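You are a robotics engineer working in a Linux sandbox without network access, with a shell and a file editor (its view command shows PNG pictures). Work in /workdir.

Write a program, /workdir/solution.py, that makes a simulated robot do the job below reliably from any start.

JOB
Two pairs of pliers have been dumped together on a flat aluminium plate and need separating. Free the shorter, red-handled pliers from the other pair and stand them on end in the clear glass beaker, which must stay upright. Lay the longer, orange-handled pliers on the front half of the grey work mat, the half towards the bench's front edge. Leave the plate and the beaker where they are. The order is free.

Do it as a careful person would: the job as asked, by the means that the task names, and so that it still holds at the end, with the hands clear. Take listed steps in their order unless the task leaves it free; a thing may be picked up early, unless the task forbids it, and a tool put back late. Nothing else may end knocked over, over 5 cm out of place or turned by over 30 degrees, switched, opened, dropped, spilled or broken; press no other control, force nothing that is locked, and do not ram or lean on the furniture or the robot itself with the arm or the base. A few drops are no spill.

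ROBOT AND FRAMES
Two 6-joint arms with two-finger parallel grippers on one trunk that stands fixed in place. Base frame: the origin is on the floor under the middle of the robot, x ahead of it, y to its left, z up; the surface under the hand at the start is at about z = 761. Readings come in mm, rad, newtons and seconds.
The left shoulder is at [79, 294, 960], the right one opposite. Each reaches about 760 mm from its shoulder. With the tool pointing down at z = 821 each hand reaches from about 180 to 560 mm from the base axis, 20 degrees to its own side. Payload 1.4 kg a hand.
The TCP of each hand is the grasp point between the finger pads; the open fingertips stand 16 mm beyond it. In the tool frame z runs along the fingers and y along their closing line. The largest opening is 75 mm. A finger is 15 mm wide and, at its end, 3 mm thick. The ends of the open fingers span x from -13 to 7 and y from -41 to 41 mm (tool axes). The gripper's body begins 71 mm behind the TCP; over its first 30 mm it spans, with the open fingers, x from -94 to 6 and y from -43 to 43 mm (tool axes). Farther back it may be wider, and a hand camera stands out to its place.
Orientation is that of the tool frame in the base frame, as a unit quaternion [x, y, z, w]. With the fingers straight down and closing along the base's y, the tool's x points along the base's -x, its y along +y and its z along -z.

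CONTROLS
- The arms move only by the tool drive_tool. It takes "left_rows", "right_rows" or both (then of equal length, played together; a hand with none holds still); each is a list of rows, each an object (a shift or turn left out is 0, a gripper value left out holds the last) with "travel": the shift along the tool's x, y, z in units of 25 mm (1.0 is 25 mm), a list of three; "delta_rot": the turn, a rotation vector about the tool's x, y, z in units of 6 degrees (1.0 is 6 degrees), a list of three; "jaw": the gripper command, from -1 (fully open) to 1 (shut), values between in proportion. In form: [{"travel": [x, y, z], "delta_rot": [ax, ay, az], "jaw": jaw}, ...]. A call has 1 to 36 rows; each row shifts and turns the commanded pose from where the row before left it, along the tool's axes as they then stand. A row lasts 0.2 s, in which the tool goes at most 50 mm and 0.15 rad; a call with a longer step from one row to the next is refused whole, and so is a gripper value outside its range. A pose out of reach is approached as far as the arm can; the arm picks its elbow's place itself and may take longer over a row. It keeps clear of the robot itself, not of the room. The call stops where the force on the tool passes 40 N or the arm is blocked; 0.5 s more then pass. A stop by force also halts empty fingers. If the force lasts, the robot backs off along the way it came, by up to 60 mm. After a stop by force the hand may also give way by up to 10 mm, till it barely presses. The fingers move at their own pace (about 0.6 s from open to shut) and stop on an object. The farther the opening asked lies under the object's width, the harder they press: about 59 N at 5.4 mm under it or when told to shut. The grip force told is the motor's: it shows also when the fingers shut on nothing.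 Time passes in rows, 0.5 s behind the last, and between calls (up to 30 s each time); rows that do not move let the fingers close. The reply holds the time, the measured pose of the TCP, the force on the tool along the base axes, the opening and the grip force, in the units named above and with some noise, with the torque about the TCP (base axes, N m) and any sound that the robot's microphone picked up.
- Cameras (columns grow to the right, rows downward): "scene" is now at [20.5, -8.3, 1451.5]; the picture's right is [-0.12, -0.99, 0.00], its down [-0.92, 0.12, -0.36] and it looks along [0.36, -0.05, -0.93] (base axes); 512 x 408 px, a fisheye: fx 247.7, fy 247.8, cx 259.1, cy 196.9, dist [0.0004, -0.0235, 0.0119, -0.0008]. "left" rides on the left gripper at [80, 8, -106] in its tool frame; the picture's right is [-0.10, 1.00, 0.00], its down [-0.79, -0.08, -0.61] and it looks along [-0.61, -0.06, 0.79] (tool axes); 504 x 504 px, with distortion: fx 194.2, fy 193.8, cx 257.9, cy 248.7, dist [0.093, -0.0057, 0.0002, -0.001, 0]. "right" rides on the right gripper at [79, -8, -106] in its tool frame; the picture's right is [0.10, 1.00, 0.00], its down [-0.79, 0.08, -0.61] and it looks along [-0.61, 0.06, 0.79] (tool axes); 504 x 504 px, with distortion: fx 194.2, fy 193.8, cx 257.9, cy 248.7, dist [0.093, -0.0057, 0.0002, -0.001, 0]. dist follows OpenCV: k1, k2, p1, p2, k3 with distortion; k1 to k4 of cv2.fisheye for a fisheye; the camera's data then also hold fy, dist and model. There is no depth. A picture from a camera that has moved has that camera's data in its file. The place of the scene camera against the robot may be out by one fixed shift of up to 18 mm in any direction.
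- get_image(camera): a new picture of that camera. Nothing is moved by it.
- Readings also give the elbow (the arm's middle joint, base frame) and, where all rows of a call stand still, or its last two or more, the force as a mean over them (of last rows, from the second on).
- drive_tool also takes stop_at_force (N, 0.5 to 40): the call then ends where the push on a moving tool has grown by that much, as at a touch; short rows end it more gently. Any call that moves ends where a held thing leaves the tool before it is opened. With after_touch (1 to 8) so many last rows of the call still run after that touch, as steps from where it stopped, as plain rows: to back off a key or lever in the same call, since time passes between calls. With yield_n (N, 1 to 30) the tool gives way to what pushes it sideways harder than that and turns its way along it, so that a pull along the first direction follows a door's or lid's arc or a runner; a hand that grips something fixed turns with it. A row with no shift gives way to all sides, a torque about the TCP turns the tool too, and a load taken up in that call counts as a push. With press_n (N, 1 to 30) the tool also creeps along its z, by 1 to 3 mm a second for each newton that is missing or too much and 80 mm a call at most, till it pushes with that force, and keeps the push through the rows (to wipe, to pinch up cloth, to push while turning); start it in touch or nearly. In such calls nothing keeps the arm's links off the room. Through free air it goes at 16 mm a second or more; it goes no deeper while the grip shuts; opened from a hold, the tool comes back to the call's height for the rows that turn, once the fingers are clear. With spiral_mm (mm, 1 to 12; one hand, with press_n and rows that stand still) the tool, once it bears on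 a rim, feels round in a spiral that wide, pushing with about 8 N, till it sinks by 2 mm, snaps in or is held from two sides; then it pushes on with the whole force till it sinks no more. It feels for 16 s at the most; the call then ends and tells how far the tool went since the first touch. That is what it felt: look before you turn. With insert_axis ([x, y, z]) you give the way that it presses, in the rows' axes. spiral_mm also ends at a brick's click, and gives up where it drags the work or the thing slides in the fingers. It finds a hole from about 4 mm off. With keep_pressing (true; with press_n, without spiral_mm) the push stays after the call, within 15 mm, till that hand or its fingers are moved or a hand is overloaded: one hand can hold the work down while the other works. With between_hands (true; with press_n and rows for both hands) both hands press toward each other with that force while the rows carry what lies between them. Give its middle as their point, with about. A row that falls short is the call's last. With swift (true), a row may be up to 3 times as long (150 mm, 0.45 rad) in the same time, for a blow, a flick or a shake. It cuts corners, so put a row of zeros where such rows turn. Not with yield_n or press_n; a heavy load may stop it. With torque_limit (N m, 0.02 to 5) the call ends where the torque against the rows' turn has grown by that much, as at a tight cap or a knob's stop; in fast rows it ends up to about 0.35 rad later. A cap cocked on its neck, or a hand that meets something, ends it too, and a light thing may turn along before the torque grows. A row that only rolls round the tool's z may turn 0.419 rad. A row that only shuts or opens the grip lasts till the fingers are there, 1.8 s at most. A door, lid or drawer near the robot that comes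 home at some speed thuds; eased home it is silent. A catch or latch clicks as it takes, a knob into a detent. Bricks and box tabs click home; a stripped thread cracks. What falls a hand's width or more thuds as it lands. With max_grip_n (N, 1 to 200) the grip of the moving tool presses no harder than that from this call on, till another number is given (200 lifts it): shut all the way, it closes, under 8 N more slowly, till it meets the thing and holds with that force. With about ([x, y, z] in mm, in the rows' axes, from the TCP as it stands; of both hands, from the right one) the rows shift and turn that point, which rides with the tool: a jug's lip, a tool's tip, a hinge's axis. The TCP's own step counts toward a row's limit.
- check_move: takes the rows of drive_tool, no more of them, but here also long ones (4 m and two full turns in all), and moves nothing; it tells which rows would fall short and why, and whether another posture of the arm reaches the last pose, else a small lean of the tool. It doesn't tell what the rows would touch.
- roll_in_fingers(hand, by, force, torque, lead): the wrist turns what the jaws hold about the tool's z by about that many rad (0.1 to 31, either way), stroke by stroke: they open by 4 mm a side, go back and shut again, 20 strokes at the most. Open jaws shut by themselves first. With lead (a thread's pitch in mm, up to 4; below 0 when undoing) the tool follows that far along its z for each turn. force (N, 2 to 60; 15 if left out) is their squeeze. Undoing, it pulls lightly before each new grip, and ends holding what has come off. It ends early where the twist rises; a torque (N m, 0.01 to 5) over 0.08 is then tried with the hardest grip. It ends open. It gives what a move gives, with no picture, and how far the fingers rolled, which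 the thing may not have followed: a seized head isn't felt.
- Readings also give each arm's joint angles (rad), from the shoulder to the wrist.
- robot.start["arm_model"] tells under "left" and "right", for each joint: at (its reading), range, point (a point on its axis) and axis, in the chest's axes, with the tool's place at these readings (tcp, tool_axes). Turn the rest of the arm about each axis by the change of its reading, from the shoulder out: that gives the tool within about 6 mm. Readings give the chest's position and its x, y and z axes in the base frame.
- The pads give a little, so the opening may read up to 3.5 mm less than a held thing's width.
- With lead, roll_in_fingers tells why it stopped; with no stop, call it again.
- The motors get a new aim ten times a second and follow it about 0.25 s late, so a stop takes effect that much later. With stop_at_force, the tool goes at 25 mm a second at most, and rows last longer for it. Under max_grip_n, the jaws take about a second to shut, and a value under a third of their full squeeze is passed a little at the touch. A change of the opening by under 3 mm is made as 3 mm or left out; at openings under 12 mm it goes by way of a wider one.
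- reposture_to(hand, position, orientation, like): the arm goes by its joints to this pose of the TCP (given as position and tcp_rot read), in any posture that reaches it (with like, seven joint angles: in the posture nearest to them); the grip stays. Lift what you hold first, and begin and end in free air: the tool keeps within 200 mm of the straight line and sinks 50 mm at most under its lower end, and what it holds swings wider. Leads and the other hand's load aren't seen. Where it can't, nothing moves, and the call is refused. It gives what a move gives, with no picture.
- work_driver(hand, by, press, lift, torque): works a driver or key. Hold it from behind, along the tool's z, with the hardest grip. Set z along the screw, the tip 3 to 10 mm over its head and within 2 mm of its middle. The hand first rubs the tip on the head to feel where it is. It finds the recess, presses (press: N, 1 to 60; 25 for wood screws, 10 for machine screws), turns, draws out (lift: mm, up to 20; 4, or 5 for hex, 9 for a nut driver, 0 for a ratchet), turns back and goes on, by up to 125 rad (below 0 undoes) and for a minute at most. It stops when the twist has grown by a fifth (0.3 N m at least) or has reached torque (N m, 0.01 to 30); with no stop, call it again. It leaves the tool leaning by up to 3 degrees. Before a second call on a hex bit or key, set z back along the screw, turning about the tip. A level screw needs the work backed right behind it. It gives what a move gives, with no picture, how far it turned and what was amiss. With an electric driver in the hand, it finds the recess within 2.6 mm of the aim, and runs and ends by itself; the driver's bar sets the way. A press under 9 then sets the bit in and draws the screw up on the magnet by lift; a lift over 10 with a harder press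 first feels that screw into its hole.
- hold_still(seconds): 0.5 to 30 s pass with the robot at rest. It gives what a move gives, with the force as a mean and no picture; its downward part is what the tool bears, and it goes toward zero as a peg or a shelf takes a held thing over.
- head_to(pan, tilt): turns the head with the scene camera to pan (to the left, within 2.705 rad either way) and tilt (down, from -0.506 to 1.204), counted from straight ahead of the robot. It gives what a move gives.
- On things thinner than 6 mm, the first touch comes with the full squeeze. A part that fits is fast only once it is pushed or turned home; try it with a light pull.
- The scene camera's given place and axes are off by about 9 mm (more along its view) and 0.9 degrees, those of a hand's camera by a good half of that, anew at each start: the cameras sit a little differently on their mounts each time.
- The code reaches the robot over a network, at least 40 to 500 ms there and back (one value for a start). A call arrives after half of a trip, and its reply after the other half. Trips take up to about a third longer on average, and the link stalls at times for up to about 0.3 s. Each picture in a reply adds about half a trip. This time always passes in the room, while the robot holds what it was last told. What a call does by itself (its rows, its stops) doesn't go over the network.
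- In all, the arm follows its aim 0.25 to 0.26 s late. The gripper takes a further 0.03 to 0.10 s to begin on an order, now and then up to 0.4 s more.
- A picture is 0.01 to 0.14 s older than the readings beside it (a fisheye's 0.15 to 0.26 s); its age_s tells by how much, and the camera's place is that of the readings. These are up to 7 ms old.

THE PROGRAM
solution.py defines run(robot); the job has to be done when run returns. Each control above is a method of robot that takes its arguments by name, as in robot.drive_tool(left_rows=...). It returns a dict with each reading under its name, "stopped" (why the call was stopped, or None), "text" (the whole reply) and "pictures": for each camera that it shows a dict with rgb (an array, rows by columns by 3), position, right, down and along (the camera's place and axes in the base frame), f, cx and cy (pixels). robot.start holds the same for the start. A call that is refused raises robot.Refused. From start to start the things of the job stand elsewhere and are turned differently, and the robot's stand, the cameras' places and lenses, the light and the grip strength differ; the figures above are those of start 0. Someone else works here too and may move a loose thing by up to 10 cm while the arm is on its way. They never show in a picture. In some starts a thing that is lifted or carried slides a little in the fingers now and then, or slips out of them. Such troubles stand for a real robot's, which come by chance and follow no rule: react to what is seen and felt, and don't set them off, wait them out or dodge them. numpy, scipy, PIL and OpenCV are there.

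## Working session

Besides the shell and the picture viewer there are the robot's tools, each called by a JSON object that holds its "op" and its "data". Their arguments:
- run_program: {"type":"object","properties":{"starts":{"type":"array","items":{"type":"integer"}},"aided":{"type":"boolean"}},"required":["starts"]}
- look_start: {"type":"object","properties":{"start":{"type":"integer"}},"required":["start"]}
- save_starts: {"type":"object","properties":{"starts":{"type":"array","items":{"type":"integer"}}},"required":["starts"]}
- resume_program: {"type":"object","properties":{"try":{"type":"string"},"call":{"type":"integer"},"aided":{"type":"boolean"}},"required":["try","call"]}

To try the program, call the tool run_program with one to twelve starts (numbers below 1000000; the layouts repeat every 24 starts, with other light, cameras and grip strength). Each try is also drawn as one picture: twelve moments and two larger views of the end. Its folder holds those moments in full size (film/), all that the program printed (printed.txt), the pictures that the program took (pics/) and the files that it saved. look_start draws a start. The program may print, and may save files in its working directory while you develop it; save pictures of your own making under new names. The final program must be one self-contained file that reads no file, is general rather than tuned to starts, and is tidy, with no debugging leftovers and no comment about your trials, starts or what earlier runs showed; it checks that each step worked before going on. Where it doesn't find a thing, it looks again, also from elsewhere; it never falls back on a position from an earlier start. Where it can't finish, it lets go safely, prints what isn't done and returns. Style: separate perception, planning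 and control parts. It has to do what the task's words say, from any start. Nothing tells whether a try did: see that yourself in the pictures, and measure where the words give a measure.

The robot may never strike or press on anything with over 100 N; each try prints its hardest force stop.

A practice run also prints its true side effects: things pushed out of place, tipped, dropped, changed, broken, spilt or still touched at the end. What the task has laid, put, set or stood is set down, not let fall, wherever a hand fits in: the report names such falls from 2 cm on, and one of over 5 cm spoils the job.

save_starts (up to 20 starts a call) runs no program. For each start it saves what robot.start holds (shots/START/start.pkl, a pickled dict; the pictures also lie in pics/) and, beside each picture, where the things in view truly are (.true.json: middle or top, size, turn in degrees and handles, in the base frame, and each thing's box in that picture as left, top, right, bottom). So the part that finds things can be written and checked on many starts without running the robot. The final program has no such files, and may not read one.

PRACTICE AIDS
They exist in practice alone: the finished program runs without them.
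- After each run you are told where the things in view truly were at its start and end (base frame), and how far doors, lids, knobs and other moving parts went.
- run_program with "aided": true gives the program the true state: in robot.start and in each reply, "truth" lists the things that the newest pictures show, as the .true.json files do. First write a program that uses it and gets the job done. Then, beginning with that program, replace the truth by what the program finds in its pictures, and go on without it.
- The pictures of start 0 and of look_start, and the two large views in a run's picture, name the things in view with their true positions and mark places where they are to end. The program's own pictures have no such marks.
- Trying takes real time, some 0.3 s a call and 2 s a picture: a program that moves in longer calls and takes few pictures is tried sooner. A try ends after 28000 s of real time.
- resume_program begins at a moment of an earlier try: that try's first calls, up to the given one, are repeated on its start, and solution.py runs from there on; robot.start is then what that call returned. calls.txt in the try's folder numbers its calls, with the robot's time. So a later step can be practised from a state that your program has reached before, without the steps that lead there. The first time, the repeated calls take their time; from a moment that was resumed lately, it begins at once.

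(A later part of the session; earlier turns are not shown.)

```bash
cd /workdir && ls && ls src dev runs && wc -l src/*.py
```

```text
__pycache__
dev
pics
runs
shots
solution.py
src
start0
dev:
a.png
b.png
c1.py
c2.py
c3.py
c4.py
c5.py
c6.py
c7.py
cam.py
cams5.pkl
common.py
dbg.py
e1.py
e2.py
e3.py
e4.py
ed.py
exp_head.py
exp_lift.py
exp_piles.py
exp_touch.py
explib.py
fits.pkl
grips.py
k1.py
key.sh
kin.py
load.py
mont.py
pl.py
scenes.pkl
scenes0.png
scenes1.png
scenes2.pkl
show.py
show2.py
src_011
src_013
src_017
t0.py
t1.py
t10.py
t2.py
t20.py
t21.py
t22.py
t23.py
t24.py
t25.py
t26.py
t27.py
t28.py
t29.py
t3.py
t30.py
t31.py
t4.py
t40.py
t41.py
t42.py
t43.py
t44.py
t45.py
t46.py
t47.py
t48.py
t49.py
t5.py
t50.py
t51.py
t52.py
t53.py
t54.py
t6.py
t7.py
t8.py
t9.py

runs:
002_start1
004_start5
005_start0
005_start1
005_start9
006_start0
006_start1
006_start11
006_start15
006_start16
006_start17
006_start19
006_start2
006_start20
006_start4
006_start7
006_start9
007_start5
008_start0
009_start0
010_start0
011_start1
011_start11
011_start15
011_start16
011_start2
011_start4
011_start7
011_start9
012_start0
013_start1
013_start2
013_start4
013_start7
014_start7
015_start16
015_start2
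015_start3
015_start4
016_start11
016_start12
016_start17
016_start22
016_start5
016_start7
017_start11
017_start17
017_start6
018_start11
018_start17
018_start6
019_start10
019_start13
019_start14
019_start18
019_start19
019_start20
019_start6
019_start8
020_start0
020_start1
020_start11
020_start15
020_start17
020_start21
020_start23
020_start9

src:
build.sh
p0_base.py
p1a_perception.py
p1b_survey.py
p1c_hand.py
p2_planning.py
p3_control.py
  102 src/p0_base.py
  376 src/p1a_perception.py
  172 src/p1b_survey.py
   76 src/p1c_hand.py
  443 src/p2_planning.py
  479 src/p3_control.py
 1648 total
```

```bash
cd /workdir && cat src/p3_control.py
```

```text
# ============================================================================
# Control
# ============================================================================

class Setback(Exception):
    """A step did not work out; the job goes on from a new look at the bench."""


class Hand:
    """One arm with its gripper and camera.

    `reading` is the tool's pose as the motors tell it, `aim` the pose that the
    arm was last told, and `pose` where the fingers are in the world.
    """

    # How far the aim may lie beyond a goal; this bounds the push on whatever is in the way.
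    LEAD = (np.array([-14, -14, -13]), np.array([14, 14, 35]))
    LEAD_ANGLE = 4 * DEG

    def __init__(self, robot, side):
        self.robot, self.side = robot, side
        self.arm = Arm(robot.start, side)
        self.note(robot.start)
        self.aim, self.aim_in_doubt = self.reading, False
        self.mount = inverse(self.reading) @ View(robot.start["pictures"][side]).pose
        self.offset = self.usual_offset = np.zeros(3)
        self.twist = np.eye(4)
        self.finger_shifts = []
        self.load, self.load_seen = None, False
        self.trail = []

    def note(self, reply):
        turn = Rotation.from_quat(reply[f"{self.side}_tcp_rot"]).as_matrix()
        self.reading = frame(reply[f"{self.side}_position"], turn)
        self.opening = reply[f"{self.side}_gripper_width"]
        self.joints = reply[f"{self.side}_joint angles"]

    @property
    def pose(self):
        return shifted(self.reading, self.offset) @ self.twist

    @property
    def lowest(self):
        """The height of the load's lowest point."""
        return carry(self.pose, self.load.footprint)[:, 2].min()

    def tie(self, view, seen, known):
        """Tie the hand and its picture to the world by a thing whose pose is known, if it is seen."""
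        if seen is None:
            return False
        correction = known @ inverse(seen.pose)
        pose = correction @ self.pose
        view.pose = correction @ view.pose
        self.offset = pose[:3, 3] - self.reading[:3, 3]
        self.twist = frame(turn=turn_between(self.reading, pose))
        return True

    def look(self):
        """A picture in the world's axes, with the gripper left out."""
        view = View(self.robot.get_image(camera=self.side)["pictures"][self.side])
        self.reading = view.pose @ inverse(self.mount)
        if self.load is None and self.opening > FULL_OPENING - 2 and len(self.finger_shifts) < 5:
            match = find_fingers(view, self.reading, self.opening)
            if match:
                self.finger_shifts.append(carry(inverse(self.reading), match.pose[:3, 3]))
        shift = np.median(self.finger_shifts, axis=0) if self.finger_shifts else np.zeros(3)
        view.pose = self.pose @ frame(-shift) @ self.mount
        hide_gripper(view, self.pose, self.opening)
        return view

    def drive(self, rows):
        reply = self.robot.drive_tool(**{f"{self.side}_rows": rows})
        self.note(reply)
        fell_short = "out of reach" in reply["text"]
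        if reply["stopped"] or fell_short:
            self.aim = self.reading
            self.aim_in_doubt |= fell_short
        self.check_load()
        if reply["stopped"] or fell_short:
            raise Setback(f"the {self.side} arm was stopped: {reply['stopped'] or 'out of reach'}")

    def follow(self, aims):
        """Take the tool through poses as the arm reads them, one a row."""
        aims = self.arm.within_limits(aims)
        for first in range(0, len(aims), 36):
            rows = []
            for aim in aims[first:first + 36]:
                rows.append({"travel": (carry(inverse(self.aim), aim[:3, 3]) / 25).tolist(),
                             "delta_rot": (turn_between(self.aim, aim) / (6 * DEG)).tolist()})
                self.aim = aim
            self.drive(rows)

    def renew_aim(self):
        """Tell the arm its aim outright after it has fallen short; this needs free air."""
        if self.aim_in_doubt:
            self.aim_in_doubt = False
            self.note(self.robot.reposture_to(
                hand=self.side, position=self.aim[:3, 3].tolist(), like=list(self.joints),
                orientation=Rotation.from_matrix(self.aim[:3, :3]).as_quat().tolist()))

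    def check_load(self):
        if self.load is not None and self.opening < 6:
            name, self.load = self.load.shape.cue, None
            raise Setback(f"the {name} pliers have slipped out of the fingers")

    def sweep(self, path):
        """Go along a dense path, starting and ending gently."""
        lengths = [max(distance / 30, angle / 0.1) for distance, angle in map(gap, path, path[1:])]
        along = np.r_[0, np.cumsum(lengths)]
        shares = np.linspace(0, 1, int(along[-1] * 1.3) + 3)[1:]
        shares = (shares + shares ** 2 * (3 - 2 * shares)) / 2
        aims, last = [], self.aim
        for index in np.minimum(np.searchsorted(along, shares * along[-1]), len(path) - 1):
            aims += list(line_between(last, path[index], 45, 0.14))
            last = path[index]
        self.twist, self.trail = np.eye(4), []
        self.follow(aims)

    def move(self, goal, tolerance=1.5, step=12.0):
        """Go straight to a pose in the world and make up for the soft joints; tells what is left."""
        wanted = shifted(goal @ inverse(self.twist), -self.offset)
        self.trail.append(self.pose)
        for _ in range(5):
            distance, angle = gap(self.reading, wanted)
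            if max(distance, angle / (0.7 * DEG)) < tolerance:
                break
            lead = np.clip(self.aim[:3, 3] - self.reading[:3, 3], *self.LEAD)
            turn = turn_between(self.reading, self.aim)
            turn = unit(turn) * min(np.linalg.norm(turn), self.LEAD_ANGLE)
            self.follow(line_between(self.aim, shifted(wanted @ frame(turn=turn), lead), step, 0.06))
        return gap(self.reading, wanted)[0]

    def retrace(self):
        """Go back the way that the hand has come since its last long move."""
        for pose in self.trail[::-1]:
            self.move(pose, 8)
        self.trail = []

    def touch_down(self, reach):
        """Sink in small steps till the load or the fingers are borne from below; tells if they are."""
        self.trail.append(self.pose)
        start = self.reading[2, 3]
        free_lag = min(start - self.aim[2, 3] + 18, 6)  # joint friction holds the arm up at first
        while start - self.reading[2, 3] < reach:
            before = self.reading[2, 3]
            self.follow([shifted(self.aim, -4 * UP)])
            lag = self.reading[2, 3] - self.aim[2, 3]
            if before - self.reading[2, 3] > 2.5:
                free_lag = lag
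            if lag > free_lag + 9:
                self.follow([shifted(self.aim, 6 * UP)])
                return True
        return False

    def open(self, opening=FULL_OPENING):
        self.load = None
        if abs(self.opening - opening) > 2:
            self.drive([{"jaw": max(-1.0, 1 - 2 * opening / FULL_OPENING)}, {}])

    def shut(self):
        self.drive([{"jaw": 1.0}, {}, {}])


class Job:
    """The job's steps; each checks its outcome and raises a Setback if that is amiss."""

    HEAD_POSES = ((0.0, 1.05), (-0.3, 1.15), (0.3, 0.95))
    ATTEMPTS = 10

    def __init__(self, robot):
        self.robot = robot
        self.hands = [Hand(robot, "left"), Hand(robot, "right")]
        self.scene = self.planner = self.last_rim = None
        self.source = None            # the hand's pose when it last took up a pair
        self.misses = []              # the parts on which grips have failed since then
        self.squeezes = 0             # tries since then to shut a pair that lies open
        self.orange_set_down = True   # false from its lift till it is laid down

    @property
    def holder(self):
        return next((hand for hand in self.hands if hand.load), None)

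    # -- Looking ---------------------------------------------------------------

    def survey(self):
        """Take the arms out of the way and look at the bench, from elsewhere if need be."""
        for hand in self.hands:
            hand.retrace()
            self.park(hand)
            hand.renew_aim()
            hand.offset = hand.usual_offset
        held = [hand.load.shape for hand in self.hands if hand.load]
        for pan, tilt in self.HEAD_POSES:
            self.robot.head_to(pan=pan, tilt=tilt)
            view = View(self.robot.get_image(camera="scene")["pictures"]["scene"])
            scene = read_scene(view, self.scene and self.scene.mat, self.last_rim)
            if scene is None:
                continue
            self.scene, self.planner = scene, Planner(scene)
            self.last_rim = self.last_rim if scene.rim is None else scene.rim
            found = [*scene.lying, *held] + [RED] * scene.red_stands
            if scene.rim is not None and RED in found and ORANGE in found:
                return
        if self.scene is None:
            raise Setback("the mat is not to be seen")

    def look(self, hand):
        """A picture of the hand's camera; it also tells anew how a load sits in the fingers."""
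        view = hand.look()
        if hand.load is not None:
            held = find_held(view, hand.pose, hand.load)
            hand.load_seen = held is not None
            if hand.load_seen:
                hand.load = held.at(inverse(hand.pose) @ held.pose)
            hide_pliers(view, hand.load.at(hand.pose @ hand.load.pose))
        return view

    def tie_to_plate(self, hand, view):
        plate = self.scene.plate
        return plate is not None and hand.tie(view, find_plate(view, plate), plate)

    def tie_to_ground(self, hand, view):
        spot = level_frame(*hand.pose[:2, 3], MAT_Z)
        return hand.tie(view, find_ground(view, self.scene, spot), spot)

    def tie_to_rim(self, hand, reach):
        view = self.look(hand)
        if not hand.load_seen:
            raise Setback("the pliers have shifted in the fingers")
        return hand.tie(view, find_rim(view, self.scene.rim, reach), self.scene.rim)

    def sight(self, hand, pair, first):
        """A lying pair as the hand's camera sees it, for the first time or once more."""
        view = self.look(hand)
        if not self.tie_to_plate(hand, view):
            self.tie_to_ground(hand, view)
        height = resting_height(pair, self.scene)
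        if height is None:
            seen = find_near(view, pair, 40 if first else 15, 10 if first else 5)
        else:
            seen = find_near(view, pair.at(flattened(pair.pose, height)), 40 if first else 15, 1)
        if seen is None:
            raise Setback(f"the {pair.shape.cue} pliers are not where they were")
        self.scene.lying[pair.shape] = seen
        if first and piled(self.scene):
            hide_pliers(view, seen)
            under = self.scene.lying[ORANGE]
            self.scene.lying[ORANGE] = find_near(view, under, 8, 1) or under
        return seen

    # -- Moving ----------------------------------------------------------------

    def travel(self, hand, goal):
        path = self.planner.route(hand, goal)
        if path is None:
            raise Setback(f"the {hand.side} arm has no free way")
        hand.sweep(path)

    def park(self, hand):
        goal = shifted(park_pose(hand.side), hand.offset)
        if gap(hand.pose, goal)[0] < 50:
            return
        if self.planner is None:
            hand.sweep(line_between(hand.reading, goal, 5, 0.02))
        else:
            self.travel(hand, goal)

    # -- Steps -----------------------------------------------------------------

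    def hover(self, pair, choose):
        """Bring a hand over a pair and settle on a grip, by choose(hands, pair), from what it sees."""
        hands, arrived = self.hands, False
        for _ in range(3):
            grip = choose(hands, pair)
            if grip is None:
                raise Setback(f"no hand has a useful grip on the {pair.shape.cue} pliers")
            hand, above = grip.hand, shifted(pair.pose @ grip.pose, HOVER * UP)
            distance, angle = gap(hand.pose, above)
            if arrived and distance < 60 and angle < 35 * DEG:
                return pair, grip
            hand.open()
            self.travel(hand, above)
            pair = self.sight(hand, pair, first=True)
            for other in self.hands:
                if other is hand or not other.finger_shifts:
                    other.offset = other.usual_offset = hand.offset
            hands, arrived = [hand], True
        return pair, grip

    def enclose(self, pair, grip):
        """Shut the fingers on a lying pair; returns the pair in the tool's axes."""
        hand = grip.hand
        flat = resting_height(pair, self.scene) is not None
        hand.open(grip.opening)
        for height, tolerance in ((42, 2.5), (19, 1.5), (8 if flat else 4, 1.5)):
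            hand.move(shifted(pair.pose @ grip.pose, height * UP), tolerance)
            pair = self.sight(hand, pair, first=False)
        goal = pair.pose @ grip.pose
        hand.move(shifted(goal, 4 * flat * UP))
        if flat:
            hand.touch_down(10)
        if hand.pose[2, 3] - goal[2, 3] > (7 if flat else 5):
            self.misses.append(grip.part)
            raise Setback(f"the fingers do not get round the {pair.shape.cue} pliers")
        load = centred(pair.at(inverse(hand.pose) @ pair.pose))
        hand.shut()
        return load

    def close_up(self, pair):
        """Squeeze a pair that lies open, so that the fingers fit round more of it."""
        self.squeezes += 1
        pair, grip = self.hover(pair, self.planner.squeeze)
        self.enclose(pair, grip)
        grip.hand.open()

    def pick(self, pair):
        """Take up a lying pair with a grip that suits what follows."""
        self.squeezes = 0
        under = [self.scene.lying[ORANGE]] if piled(self.scene) else []
        pair, grip = self.hover(pair, partial(self.planner.choose, misses=self.misses))
        hand, load = grip.hand, self.enclose(pair, grip)
        if not -7 < hand.opening - held_width(load) < 6:
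            self.misses.append(grip.part)
            hand.open(grip.opening)
            raise Setback(f"the fingers did not shut on the {pair.shape.cue} pliers alone")
        hand.load, hand.trail, self.source = load, [], hand.pose
        self.orange_set_down &= pair.shape is not ORANGE
        hand.follow(line_between(hand.aim, shifted(hand.aim, 42 * UP), 6, 1))
        hand.follow(line_between(hand.aim, shifted(hand.aim, (HOVER - 20) * UP), 15, 1))
        view = self.look(hand)
        if any(find_held(view, hand.pose, other.at(inverse(self.source) @ other.pose)) for other in under):
            self.misses.append(grip.part)
            self.put_back(hand)
            raise Setback("the orange pliers came along")
        self.misses.clear()
        self.tie_to_ground(hand, view)

    def put_back(self, hand):
        """Set the load down where it was taken from."""
        above = shifted(self.source, HOVER * UP)
        if gap(hand.pose, above)[0] > 60:
            self.travel(hand, above)
            self.tie_to_ground(hand, self.look(hand))
        hand.move(shifted(self.source, 15 * UP), 3)
        hand.touch_down(30)
        hand.open()
        hand.move(above, 10)
        hand.trail = []

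    def stand(self, hand):
        """Stand the red pliers head down in the beaker."""
        _, mouth = self.planner.stand(hand, hand.load)

        def bring_tip_to(height, tolerance):
            hand.move(at_beaker(mouth, hand.load, height * UP), tolerance)

        self.travel(hand, shifted(first_look(mouth, hand.load), 25 * UP - 15 * mouth[:3, 0]))
        for side in (0, 1, -1):
            hand.move(first_look(mouth, hand.load, side), 6)
            if self.tie_to_rim(hand, 40):
                break
        else:
            raise Setback("the beaker is not where it was")
        hand.move(last_look(mouth, hand.load), 4)
        if not self.tie_to_rim(hand, 18):
            raise Setback("the beaker's rim is not before the pliers")
        bring_tip_to(20, 3)
        bring_tip_to(-18, 3)
        self.tie_to_rim(hand, 9)
        bring_tip_to(-45, 2.5)
        self.look(hand)
        bring_tip_to(-72, 2.5)
        if not hand.touch_down(32):
            raise Setback("the pliers do not reach the beaker's bottom")
        self.look(hand)
        if hand.lowest > RIM_Z - BEAKER_DEPTH + 20:
            raise Setback("the pliers are held up above the beaker's bottom")
        hand.open()
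        self.scene.red_stands = True
        self.planner = Planner(self.scene)
        hand.trail = []
        hand.move(hand.pose @ frame((0, 0, -65)), 12)
        hand.move(shifted(hand.pose, 50 * UP), 12)
        hand.trail = []

    def lay(self, hand, spots):
        """Lay the held pliers flat on the best of these resting places."""
        _, spot = self.planner.lay(hand, hand.load, spots)
        self.travel(hand, shifted(staged(spot @ inverse(hand.load.pose)), 25 * UP))
        self.tie_to_ground(hand, self.look(hand))
        hand.move(staged(spot @ inverse(hand.load.pose)), 4)
        self.tie_to_ground(hand, self.look(hand))
        hand.move(shifted(spot, SKIM * UP) @ inverse(hand.load.pose), 2.5)
        self.tie_to_ground(hand, self.look(hand))
        hand.move(shifted(spot, 14 * UP) @ inverse(hand.load.pose), 2)
        if not hand.touch_down(28):
            raise Setback("the pliers do not reach the surface")
        self.tie_to_ground(hand, self.look(hand))
        if hand.lowest > spot[2, 3] + 15:
            raise Setback("the pliers are held up above the surface")
        tool = hand.pose
        self.orange_set_down |= hand.load.shape is ORANGE
        hand.open(hand.opening + 12)
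        hand.move(shifted(tool, SKIM * UP), 5)
        hand.move(staged(tool), 10)
        hand.trail = []

    def put_aside(self, hand):
        """Lay the load on the bench, or else back where it was."""
        if self.planner.put_aside(hand, hand.load) > 0:
            self.lay(hand, self.planner.bench_spots(hand, hand.load.shape))
        else:
            self.put_back(hand)

    # -- The whole job ---------------------------------------------------------

    def undone(self):
        """The pairs that are not yet where they belong."""
        scene, holder = self.scene, self.holder
        done = [RED] if scene and scene.red_stands else []
        if scene and ORANGE in scene.lying and on_front_half(scene.lying[ORANGE], scene.mat):
            done.append(ORANGE)
        return [pliers for pliers in (RED, ORANGE)
                if pliers not in done or (holder and holder.load.shape is pliers)]

    def advance(self, pliers):
        """Bring a pair to its place, or at least to where it can be gripped better."""
        if pliers is RED and self.scene.rim is None:
            raise Setback("the beaker is not to be seen")
        if self.holder is None:
            pair = self.scene.lying.get(pliers)
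            if pair is None:
                raise Setback(f"the {pliers.cue} pliers are not to be seen")
            if pair.splay > WIDE_SPLAY and self.squeezes < 2 and not piled(self.scene):
                return self.close_up(pair)
            self.pick(pair)
        hand = self.holder
        if not hand.load_seen or self.planner.finish(hand, hand.load) < 0.05:
            self.put_aside(hand)
        elif pliers is RED:
            self.stand(hand)
        else:
            self.lay(hand, self.planner.mat_spots)

    def next_pair(self, attempts):
        """The pair to work on: the one in hand, else one that is worth a try and not lain on.

        Orange pliers that have fallen onto their place are taken up and laid down properly.
        """
        if self.holder:
            return self.holder.load.shape
        wanted = self.undone() + ([] if self.orange_set_down else [ORANGE])
        return next((pliers for pliers in wanted
                     if attempts[pliers] < self.ATTEMPTS and (pliers is RED or not piled(self.scene))), None)

    def work(self):
        attempts = {RED: 0, ORANGE: 0}
        for _ in range(3 * self.ATTEMPTS):
            try:
                self.survey()
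                pliers = self.next_pair(attempts)
                if pliers is None:
                    return
                attempts[pliers] += 1
                if attempts[pliers] <= self.ATTEMPTS:
                    self.advance(pliers)
                else:
                    self.put_back(self.holder)
            except (Setback, self.robot.Refused) as setback:
                print(f"Setback: {setback}.")


def run(robot):
    job = Job(robot)
    job.work()
    wanted = {RED: "the red pliers do not stand in the beaker",
              ORANGE: "the orange pliers do not lie on the mat's front half"}
    for pliers in job.undone():
        print(f"Not done: {wanted[pliers]}.")
```

```bash
cd /workdir && cat src/p0_base.py src/p1c_hand.py src/p1b_survey.py; cat src/build.sh; cat dev/key.sh
```

```text
"""Separate two pairs of pliers: red on end into the beaker, orange onto the mat.

The file has four parts: geometry, perception, planning and control.
Lengths are in mm, angles in rad, poses are 4 x 4 matrices. The "world" is
the base frame as the scene camera sees it; each hand is tied to that world
anew with every picture that it takes.
"""
import itertools
from dataclasses import dataclass, replace
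from functools import cached_property, partial

import cv2
import numpy as np
from scipy import ndimage
from scipy.interpolate import CubicSpline
from scipy.spatial import cKDTree
from scipy.spatial.transform import Rotation

# ============================================================================
# Geometry
# ============================================================================

DEG = np.pi / 180
UP = np.array([0.0, 0.0, 1.0])

BENCH_Z = 761.0
MAT_Z = BENCH_Z + 1.0
PLATE_Z = BENCH_Z + 8.0
MAT_SIZE = (368.5, 594.0)
PLATE_SIZE = (130.0, 240.0)
RIM_RADIUS = 34.0
RIM_Z = BENCH_Z + 93.5
BEAKER_DEPTH = 89.5

FULL_OPENING = 75.0
FINGER_THICKNESS = 3.0
FINGER_END = np.array([[7.0, 0.0, 16.0], [-12.0, 0.0, 16.0]])


def frame(position=(0, 0, 0), turn=(0, 0, 0)):
    """A pose from a position and a rotation vector or matrix."""
    turn = np.asarray(turn, float)
    pose = np.eye(4)
    pose[:3, :3] = turn if turn.ndim == 2 else Rotation.from_rotvec(turn).as_matrix()
    pose[:3, 3] = position
    return pose


def level_frame(x, y, z, yaw=0.0):
    return frame((x, y, z), (0, 0, yaw))


def flattened(pose, z):
    return level_frame(pose[0, 3], pose[1, 3], z, yaw_of(pose))


def shifted(pose, shift):
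    """The pose moved along the world's axes."""
    return frame(shift) @ pose


def inverse(pose):
    return np.linalg.inv(pose)


def carry(pose, points):
    """Points given in a pose's own axes, in the axes that the pose is given in."""
    return np.asarray(points, float) @ pose[:3, :3].T + pose[:3, 3]


def unit(vectors):
    vectors = np.asarray(vectors, float)
    return vectors / (np.linalg.norm(vectors, axis=-1, keepdims=True) + 1e-12)


def yaw_of(pose):
    return np.arctan2(pose[1, 0], pose[0, 0])


def turn_between(start, end):
    """The rotation vector from one pose to another, in the first one's axes."""
    return Rotation.from_matrix(start[:3, :3].T @ end[:3, :3]).as_rotvec()


def gap(first, second):
    """Distance and angle between two poses."""
    return (np.linalg.norm(first[:3, 3] - second[:3, 3]),
            np.linalg.norm(turn_between(first, second)))


def line_between(start, end, step, turn_step):
    """Evenly spaced poses after start, up to and including end."""
    distance, angle = gap(start, end)
    count = max(1, int(np.ceil(max(distance / step, angle / turn_step))))
    share = np.arange(1, count + 1)[:, None] / count
    poses = np.tile(np.eye(4), (count, 1, 1))
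    turns = Rotation.from_rotvec(share * turn_between(start, end)).as_matrix()
    poses[:, :3, :3] = start[:3, :3] @ turns
    poses[:, :3, 3] = start[:3, 3] + share * (end[:3, 3] - start[:3, 3])
    return poses


# -- The hands' pictures ------------------------------------------------------

def find_fingers(view, tool, opening):
    """Where the hand's camera sees its own fingers; `tool` is where they should be."""
    guess = Placed(Outline.fingertips(opening), tool)
    starts = [tool @ frame((0.8 * up, side, 0.6 * up)) for up in (-10, 0, 10) for side in (-5, 0, 5)]
    match = best_of([fit(view, guess, leeway(8, 8, 0.01, 0.01), (6, 4, 2, 2), start) for start in starts])
    return match if match.sound(0, 34) else None


def hide_gripper(view, tool, opening):
    finger = np.array([(7, 0, 16), (-8, 0, 16), (7, 3, 16), (7, 0, -58), (2, 27, -58),
                       (-94, 0, -65), (-94, 20, -65)]) + (0, opening / 2, 0)
    body = [(x, y, z) for x in (6, -94) for y in (-55, 55) for z in (-66, -100)]
    for part in (finger, finger * (1, -1, 1), body):
        view.hide(carry(tool, part), 3)


def hide_pliers(view, pair):
    for part in pair.shape.parts:
        view.hide(pair.points(part), 2)


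def find_held(view, tool, load):
    """Where a pair sits in the fingers: as before, unless it has clearly slid or sagged.

    A load is a pair of pliers whose pose is given in the tool's axes.
    """
    before = fit(view, load.at(tool @ load.pose),
                 np.array([0.5, 2, 0.5, DEG, DEG, 5 * DEG, 0.3 * DEG]), (5, 3, 2, 2))
    stray = np.array([15, 2, 4, 4 * DEG, 15 * DEG, 6 * DEG, 0.3 * DEG])
    matches = []
    for sag in np.array([0, -12, 12, -25, 25]) * DEG:
        guess = load.at(tool @ frame(turn=(0, sag, 0)) @ load.pose)
        matches.append(locate(view, guess, (40, 4), [0], stray, (8, 5, 3, 2, 2), tries=1))
        if matches[-1].sound(0.8, 25):
            break
    slid = best_of(matches)
    match = slid if slid.hits > before.hits + 0.15 * before.visible else before
    return match if match.sound(0.5, 22) else None


def find_near(view, pair, reach, tilt):
    """A lying pair, up to `reach` and about `tilt` degrees from where it is expected."""
    stray = leeway(8, 1.5 + tilt / 2, tilt, 5, 1.5)
    stray[4] = min(tilt, 4) * DEG  # a pair rolls far more readily than it pitches
    match = best_of([locate(view, pair.at(pair.pose @ frame(turn=(roll * DEG, 0, 0))), reach,
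                            range(-12, 13, 4), stray, (8, 5, 3, 2, 2))
                     for roll in ((0, -14, 14) if tilt > 5 else (0,))])
    return match if match.sound(0.65, 30) else None


def find_plate(view, plate):
    match = locate(view, Placed(PLATE, plate), 50, range(-8, 9, 4), leeway(20, 15, 4, 4), (14, 8, 4, 2, 2))
    return match if match.sound(0.7, 40) else None


def find_ground(view, scene, spot):
    """Where a spot on the bench appears to be, judged by the edges of mat and plate."""
    parts = [(shape, inverse(spot) @ pose) for shape, pose in ((MAT, scene.mat), (PLATE, scene.plate))
             if pose is not None]
    guess = Placed(Outline.joined(parts), spot)
    match = best_of([fit(view, guess, leeway(6, 6, 3, 3), (first, 10, 5, 3, 2)) for first in (10, 18, 28)])
    return match if match.sound(0.5, 22) else None


def find_rim(view, rim, reach):
    """The beaker's rim, up to `reach` from where it is expected, sideways or in height."""
    guess, matches = Placed(RIM, rim), []
    for rise in np.linspace(-reach, reach, 1 + 2 * int(reach / 9)) * 0.8:
        start = search(view, guess.at(shifted(rim, rise * UP)), reach, [0], 1.5)[0]
        matches.append(fit(view, guess, leeway(reach / 2, reach / 3, 2.5, 0.01), (7, 4, 3, 2, 2), start.pose))
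    match = best_of(matches)
    return match if match.sound(0.65, 25) or match.sound(0.85, 18) else None


# -- The scene camera's picture -----------------------------------------------

@dataclass
class Scene:
    """What the scene camera shows; the plate and the beaker's rim are None if it does not."""

    mat: np.ndarray
    plate: np.ndarray
    rim: np.ndarray
    lying: dict
    red_stands: bool
    clutter: np.ndarray


def head_down(azimuth):
    """The red pliers on end, with their tip at the origin and their underside toward azimuth."""
    return (level_frame(0, 0, 0, azimuth) @ frame(turn=(0, np.pi / 2, 0))
            @ frame((-RED.tip, 0, 0), (np.pi, 0, 0)))


def beaker_points(rim, loaded):
    """Points on the beaker's wall and, if it is loaded, round the pliers that stick out."""
    heights = np.arange(BENCH_Z - RIM_Z, 95 if loaded else 1, 8.5)
    return carry(rim, np.vstack([RIM.points[::3] * (1 + max(z, 0) / 80) + z * UP for z in heights]))


def ground_under(pair, plate):
    """The height of the plate or the bench under each point of a pair's footprint."""
    if plate is None:
        return np.full(len(pair.footprint), BENCH_Z)
    on_plate = np.abs(carry(inverse(plate), pair.footprint)[:, :2]) < np.array(PLATE_SIZE) / 2
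    return np.where(on_plate.all(1), PLATE_Z, BENCH_Z)


def overlap(under, upper):
    return cKDTree(under.footprint).query(upper.footprint[1::3])[0].min() < 18


def find_lying(view, pliers, plate, other=None):
    """Look all over the bench for a pair that lies flat, maybe on top of the other one."""
    stray = leeway(5, 2, 3, 5, 2)
    matches = []
    for splay in np.array([0, 4, 8, 13]) * DEG:
        guess = Placed(pliers, level_frame(420, 30, PLATE_Z + 8), splay)
        matches.append(locate(view, guess, (280, 500), range(0, 360, 6), stray, (3, 2, 1.5), 3, 5))
        if matches[-1].sound(0.8, 50):
            break
    match = best_of(matches)
    if not match.sound(0.6, 50):
        return None
    z = ground_under(match, plate).mean() + 8
    if other is not None and overlap(other, match):
        z = other.pose[2, 3] + 12
    sight = match.pose[:3, 3] - view.eye
    pose = flattened(shifted(match.pose, sight * (z - match.pose[2, 3]) / sight[2]), z)
    return fit(view, match.at(pose), stray, (2, 1.5))


def wholeness(view, rim):
    """How clearly a ring shows in its weakest third; cable loops and busy things score low."""
    on, inside, outside = (view.sample(view.line, view.project(carry(rim, RIM.points * scale)))
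                           for scale in (1, 0.75, 1.25))
    beside = (inside + outside) / 2
    shown = np.clip((on - beside) / 0.3, 0, 1)
    return ndimage.uniform_filter1d(shown, len(shown) // 3, mode="wrap").min() - 2 * np.median(beside)


def find_whole_rim(view):
    """Look all over the bench for the beaker's rim, with little or nothing in front of it."""
    rims = [locate(view, Placed(RIM, level_frame(x, y, RIM_Z)), 60, [0], leeway(5, 2, 0.3, 0.01), (2, 1.5)).pose
            for x in range(200, 561, 120) for y in range(-480, 481, 120)]
    rim = max(rims, key=lambda pose: wholeness(view, pose))
    return flattened(rim, RIM_Z) if wholeness(view, rim) > 0.25 else None


def find_standing(view, rim):
    """Look for the red pliers head down near a rim; tells how well they fit, and where they stand."""
    x, y = np.mgrid[-140:141:2, -140:141:2]
    points = carry(rim, np.stack([x, y, 12 + 0 * x], -1))
    red = view.sample(view.red, view.project(points)) > 0.2
    if red.sum() < 50:
        return 0, rim
    middle = flattened(frame(np.median(points[red], axis=0)), RIM_Z)
    if gap(middle, rim)[0] > RIM_RADIUS + 10:
        rim = middle
    foot = shifted(rim, -BEAKER_DEPTH * UP)
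    stray = np.array([3, 6, 6, 0.3, 0.15, 0.15, 0.06])
    hits = 0
    for lean in [np.zeros(3), *(16 * DEG * RIM.normals[::12])]:
        for spin in np.arange(0, 180, 30) * DEG:
            pose = foot @ frame(-45 * np.cross(lean, UP), lean) @ head_down(spin)
            hits = max(hits, fit(view, Placed(RED, pose, 7 * DEG), stray, (4, 2, 1.5)).hits)
    return hits, rim


def pale_streaks(view, region):
    """Thin, pale things that stand out of the grain on an even surface."""
    ground = ndimage.median_filter(view.light, 9)
    rise = ndimage.gaussian_filter(view.light - ground, 0.7)
    even = ndimage.minimum_filter(view.light, 9) > ground - 0.2
    inner = ndimage.binary_erosion(region, iterations=6)
    return inner & even & (rise > max(0.03, 6.5 * np.median(np.abs(rise[inner]))))


def bare_pixels(view, mat):
    """Where the scene camera sees nothing but bench or mat, lit or in shadow."""
    (a, b), light = view.chroma, view.light
    on_mat = view.silhouette(carry(mat, MAT.points), 2)
    usual_a, usual_b, usual_light = (np.median(image[on_mat]) for image in (a, b, light))
    mat_like = on_mat & (np.abs(a - usual_a) < 0.25) & (np.abs(b - usual_b) < 0.25)
    wood_like = (a > 0.02) & (a < 0.28) & (b > 0.2) & (b < 0.7)
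    speckled = np.abs(light - ndimage.median_filter(light, 7)) > 0.11
    pale = on_mat & (light - ndimage.median_filter(light, 21) > 0.16) & (light > usual_light + 0.15)
    taken = ~(mat_like | wood_like) | speckled | pale | (light < usual_light - 1.1)
    taken |= ndimage.binary_dilation(pale_streaks(view, on_mat))
    return cv2.morphologyEx(taken.astype(np.uint8), cv2.MORPH_CLOSE, np.ones((5, 5))) == 0


def clutter_points(view, bare):
    """Points that things standing on the bench may take up, judged by their silhouettes."""
    x, y = np.meshgrid(np.arange(130, 860, 6.0), np.arange(-560, 640, 6.0), indexing="ij")

    def seen(image, z):
        return view.sample(image, view.project(np.stack([x, y, z + 0 * x], -1)))

    lit = bare & (view.light > np.median(view.light[bare]) - 0.5)
    front_edge = x[np.argmax(seen(1.0 * lit, BENCH_Z).mean(1) > 0.6), 0]
    standing = x > front_edge + 20
    points = [np.column_stack([x[~standing], y[~standing], BENCH_Z + 0 * x[~standing]])]
    for level in range(30):
        z = BENCH_Z + 2 + 10 * level
        if level % 4 == 3:
            standing = ndimage.binary_dilation(standing)  # things may widen toward the top
        standing &= seen(1.0 * bare, z) < 0.6
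        points.append(np.column_stack([x[standing], y[standing], z + 0 * x[standing]]))
    return np.vstack(points)


def read_scene(view, last_mat=None, last_rim=None):
    """Find the things of the job; the mat levels the picture and anchors the world."""
    match = locate(view, Placed(MAT, level_frame(650, 150, MAT_Z)), (200, 350), range(-20, 21, 2),
                   leeway(20, 20, 1.5, 3), (4, 3, 2, 2), 3)
    if not match.sound(0.5, 70):
        return None
    mat = flattened(match.pose, MAT_Z)
    if last_mat is not None and gap(mat, last_mat)[0] < 20:
        mat = last_mat
    view.pose = mat @ inverse(match.pose) @ view.pose
    bare = bare_pixels(view, mat)

    match = locate(view, Placed(PLATE, level_frame(380, 50, PLATE_Z)), (200, 300), range(-90, 90, 4),
                   leeway(10, 1, 0.3, 5), (3, 2, 2), 3)
    plate = flattened(match.pose, PLATE_Z) if match.sound(0.6, 60) else None
    if plate is not None:
        bare |= view.silhouette(carry(plate, PLATE.points), 3)

    orange = find_lying(view, ORANGE, plate)
    red = find_lying(view, RED, plate, orange)
    rim, red_stands = find_whole_rim(view), False
    if rim is not None or last_rim is not None:
        hits, place = find_standing(view, last_rim if rim is None else rim)
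        red_stands = hits > (40 if red is None else red.hits)
        if red_stands and rim is None:
            rim = place
    if rim is not None:
        bare |= view.silhouette(beaker_points(rim, red_stands), 2)
    lying = {pair.shape: pair for pair in (orange, None if red_stands else red) if pair}
    for pair in lying.values():
        bare |= view.silhouette(pair.footprint, 4)
    return Scene(mat, plate, rim, lying, red_stands, clutter_points(view, bare))


#!/bin/bash
# build.sh [dev]: joins the parts into solution.py; "dev" appends the development trace
cd /workdir
cat src/p*.py > solution.py
[ "$1" = dev ] && cat dev/dbg.py >> solution.py
python -m py_compile solution.py && wc -l solution.py
#!/bin/bash
for d in /workdir/runs/$1*; do echo "== $(basename $d)"; grep -E "PICK|STAND|LAY|touch|shut|>>>>|!!|FAILED|SCENE${2:+|$2}" $d/trace.txt | sed -E 's/ +/ /g; s/fingers [0-9].*//' | cut -c1-190; done
```

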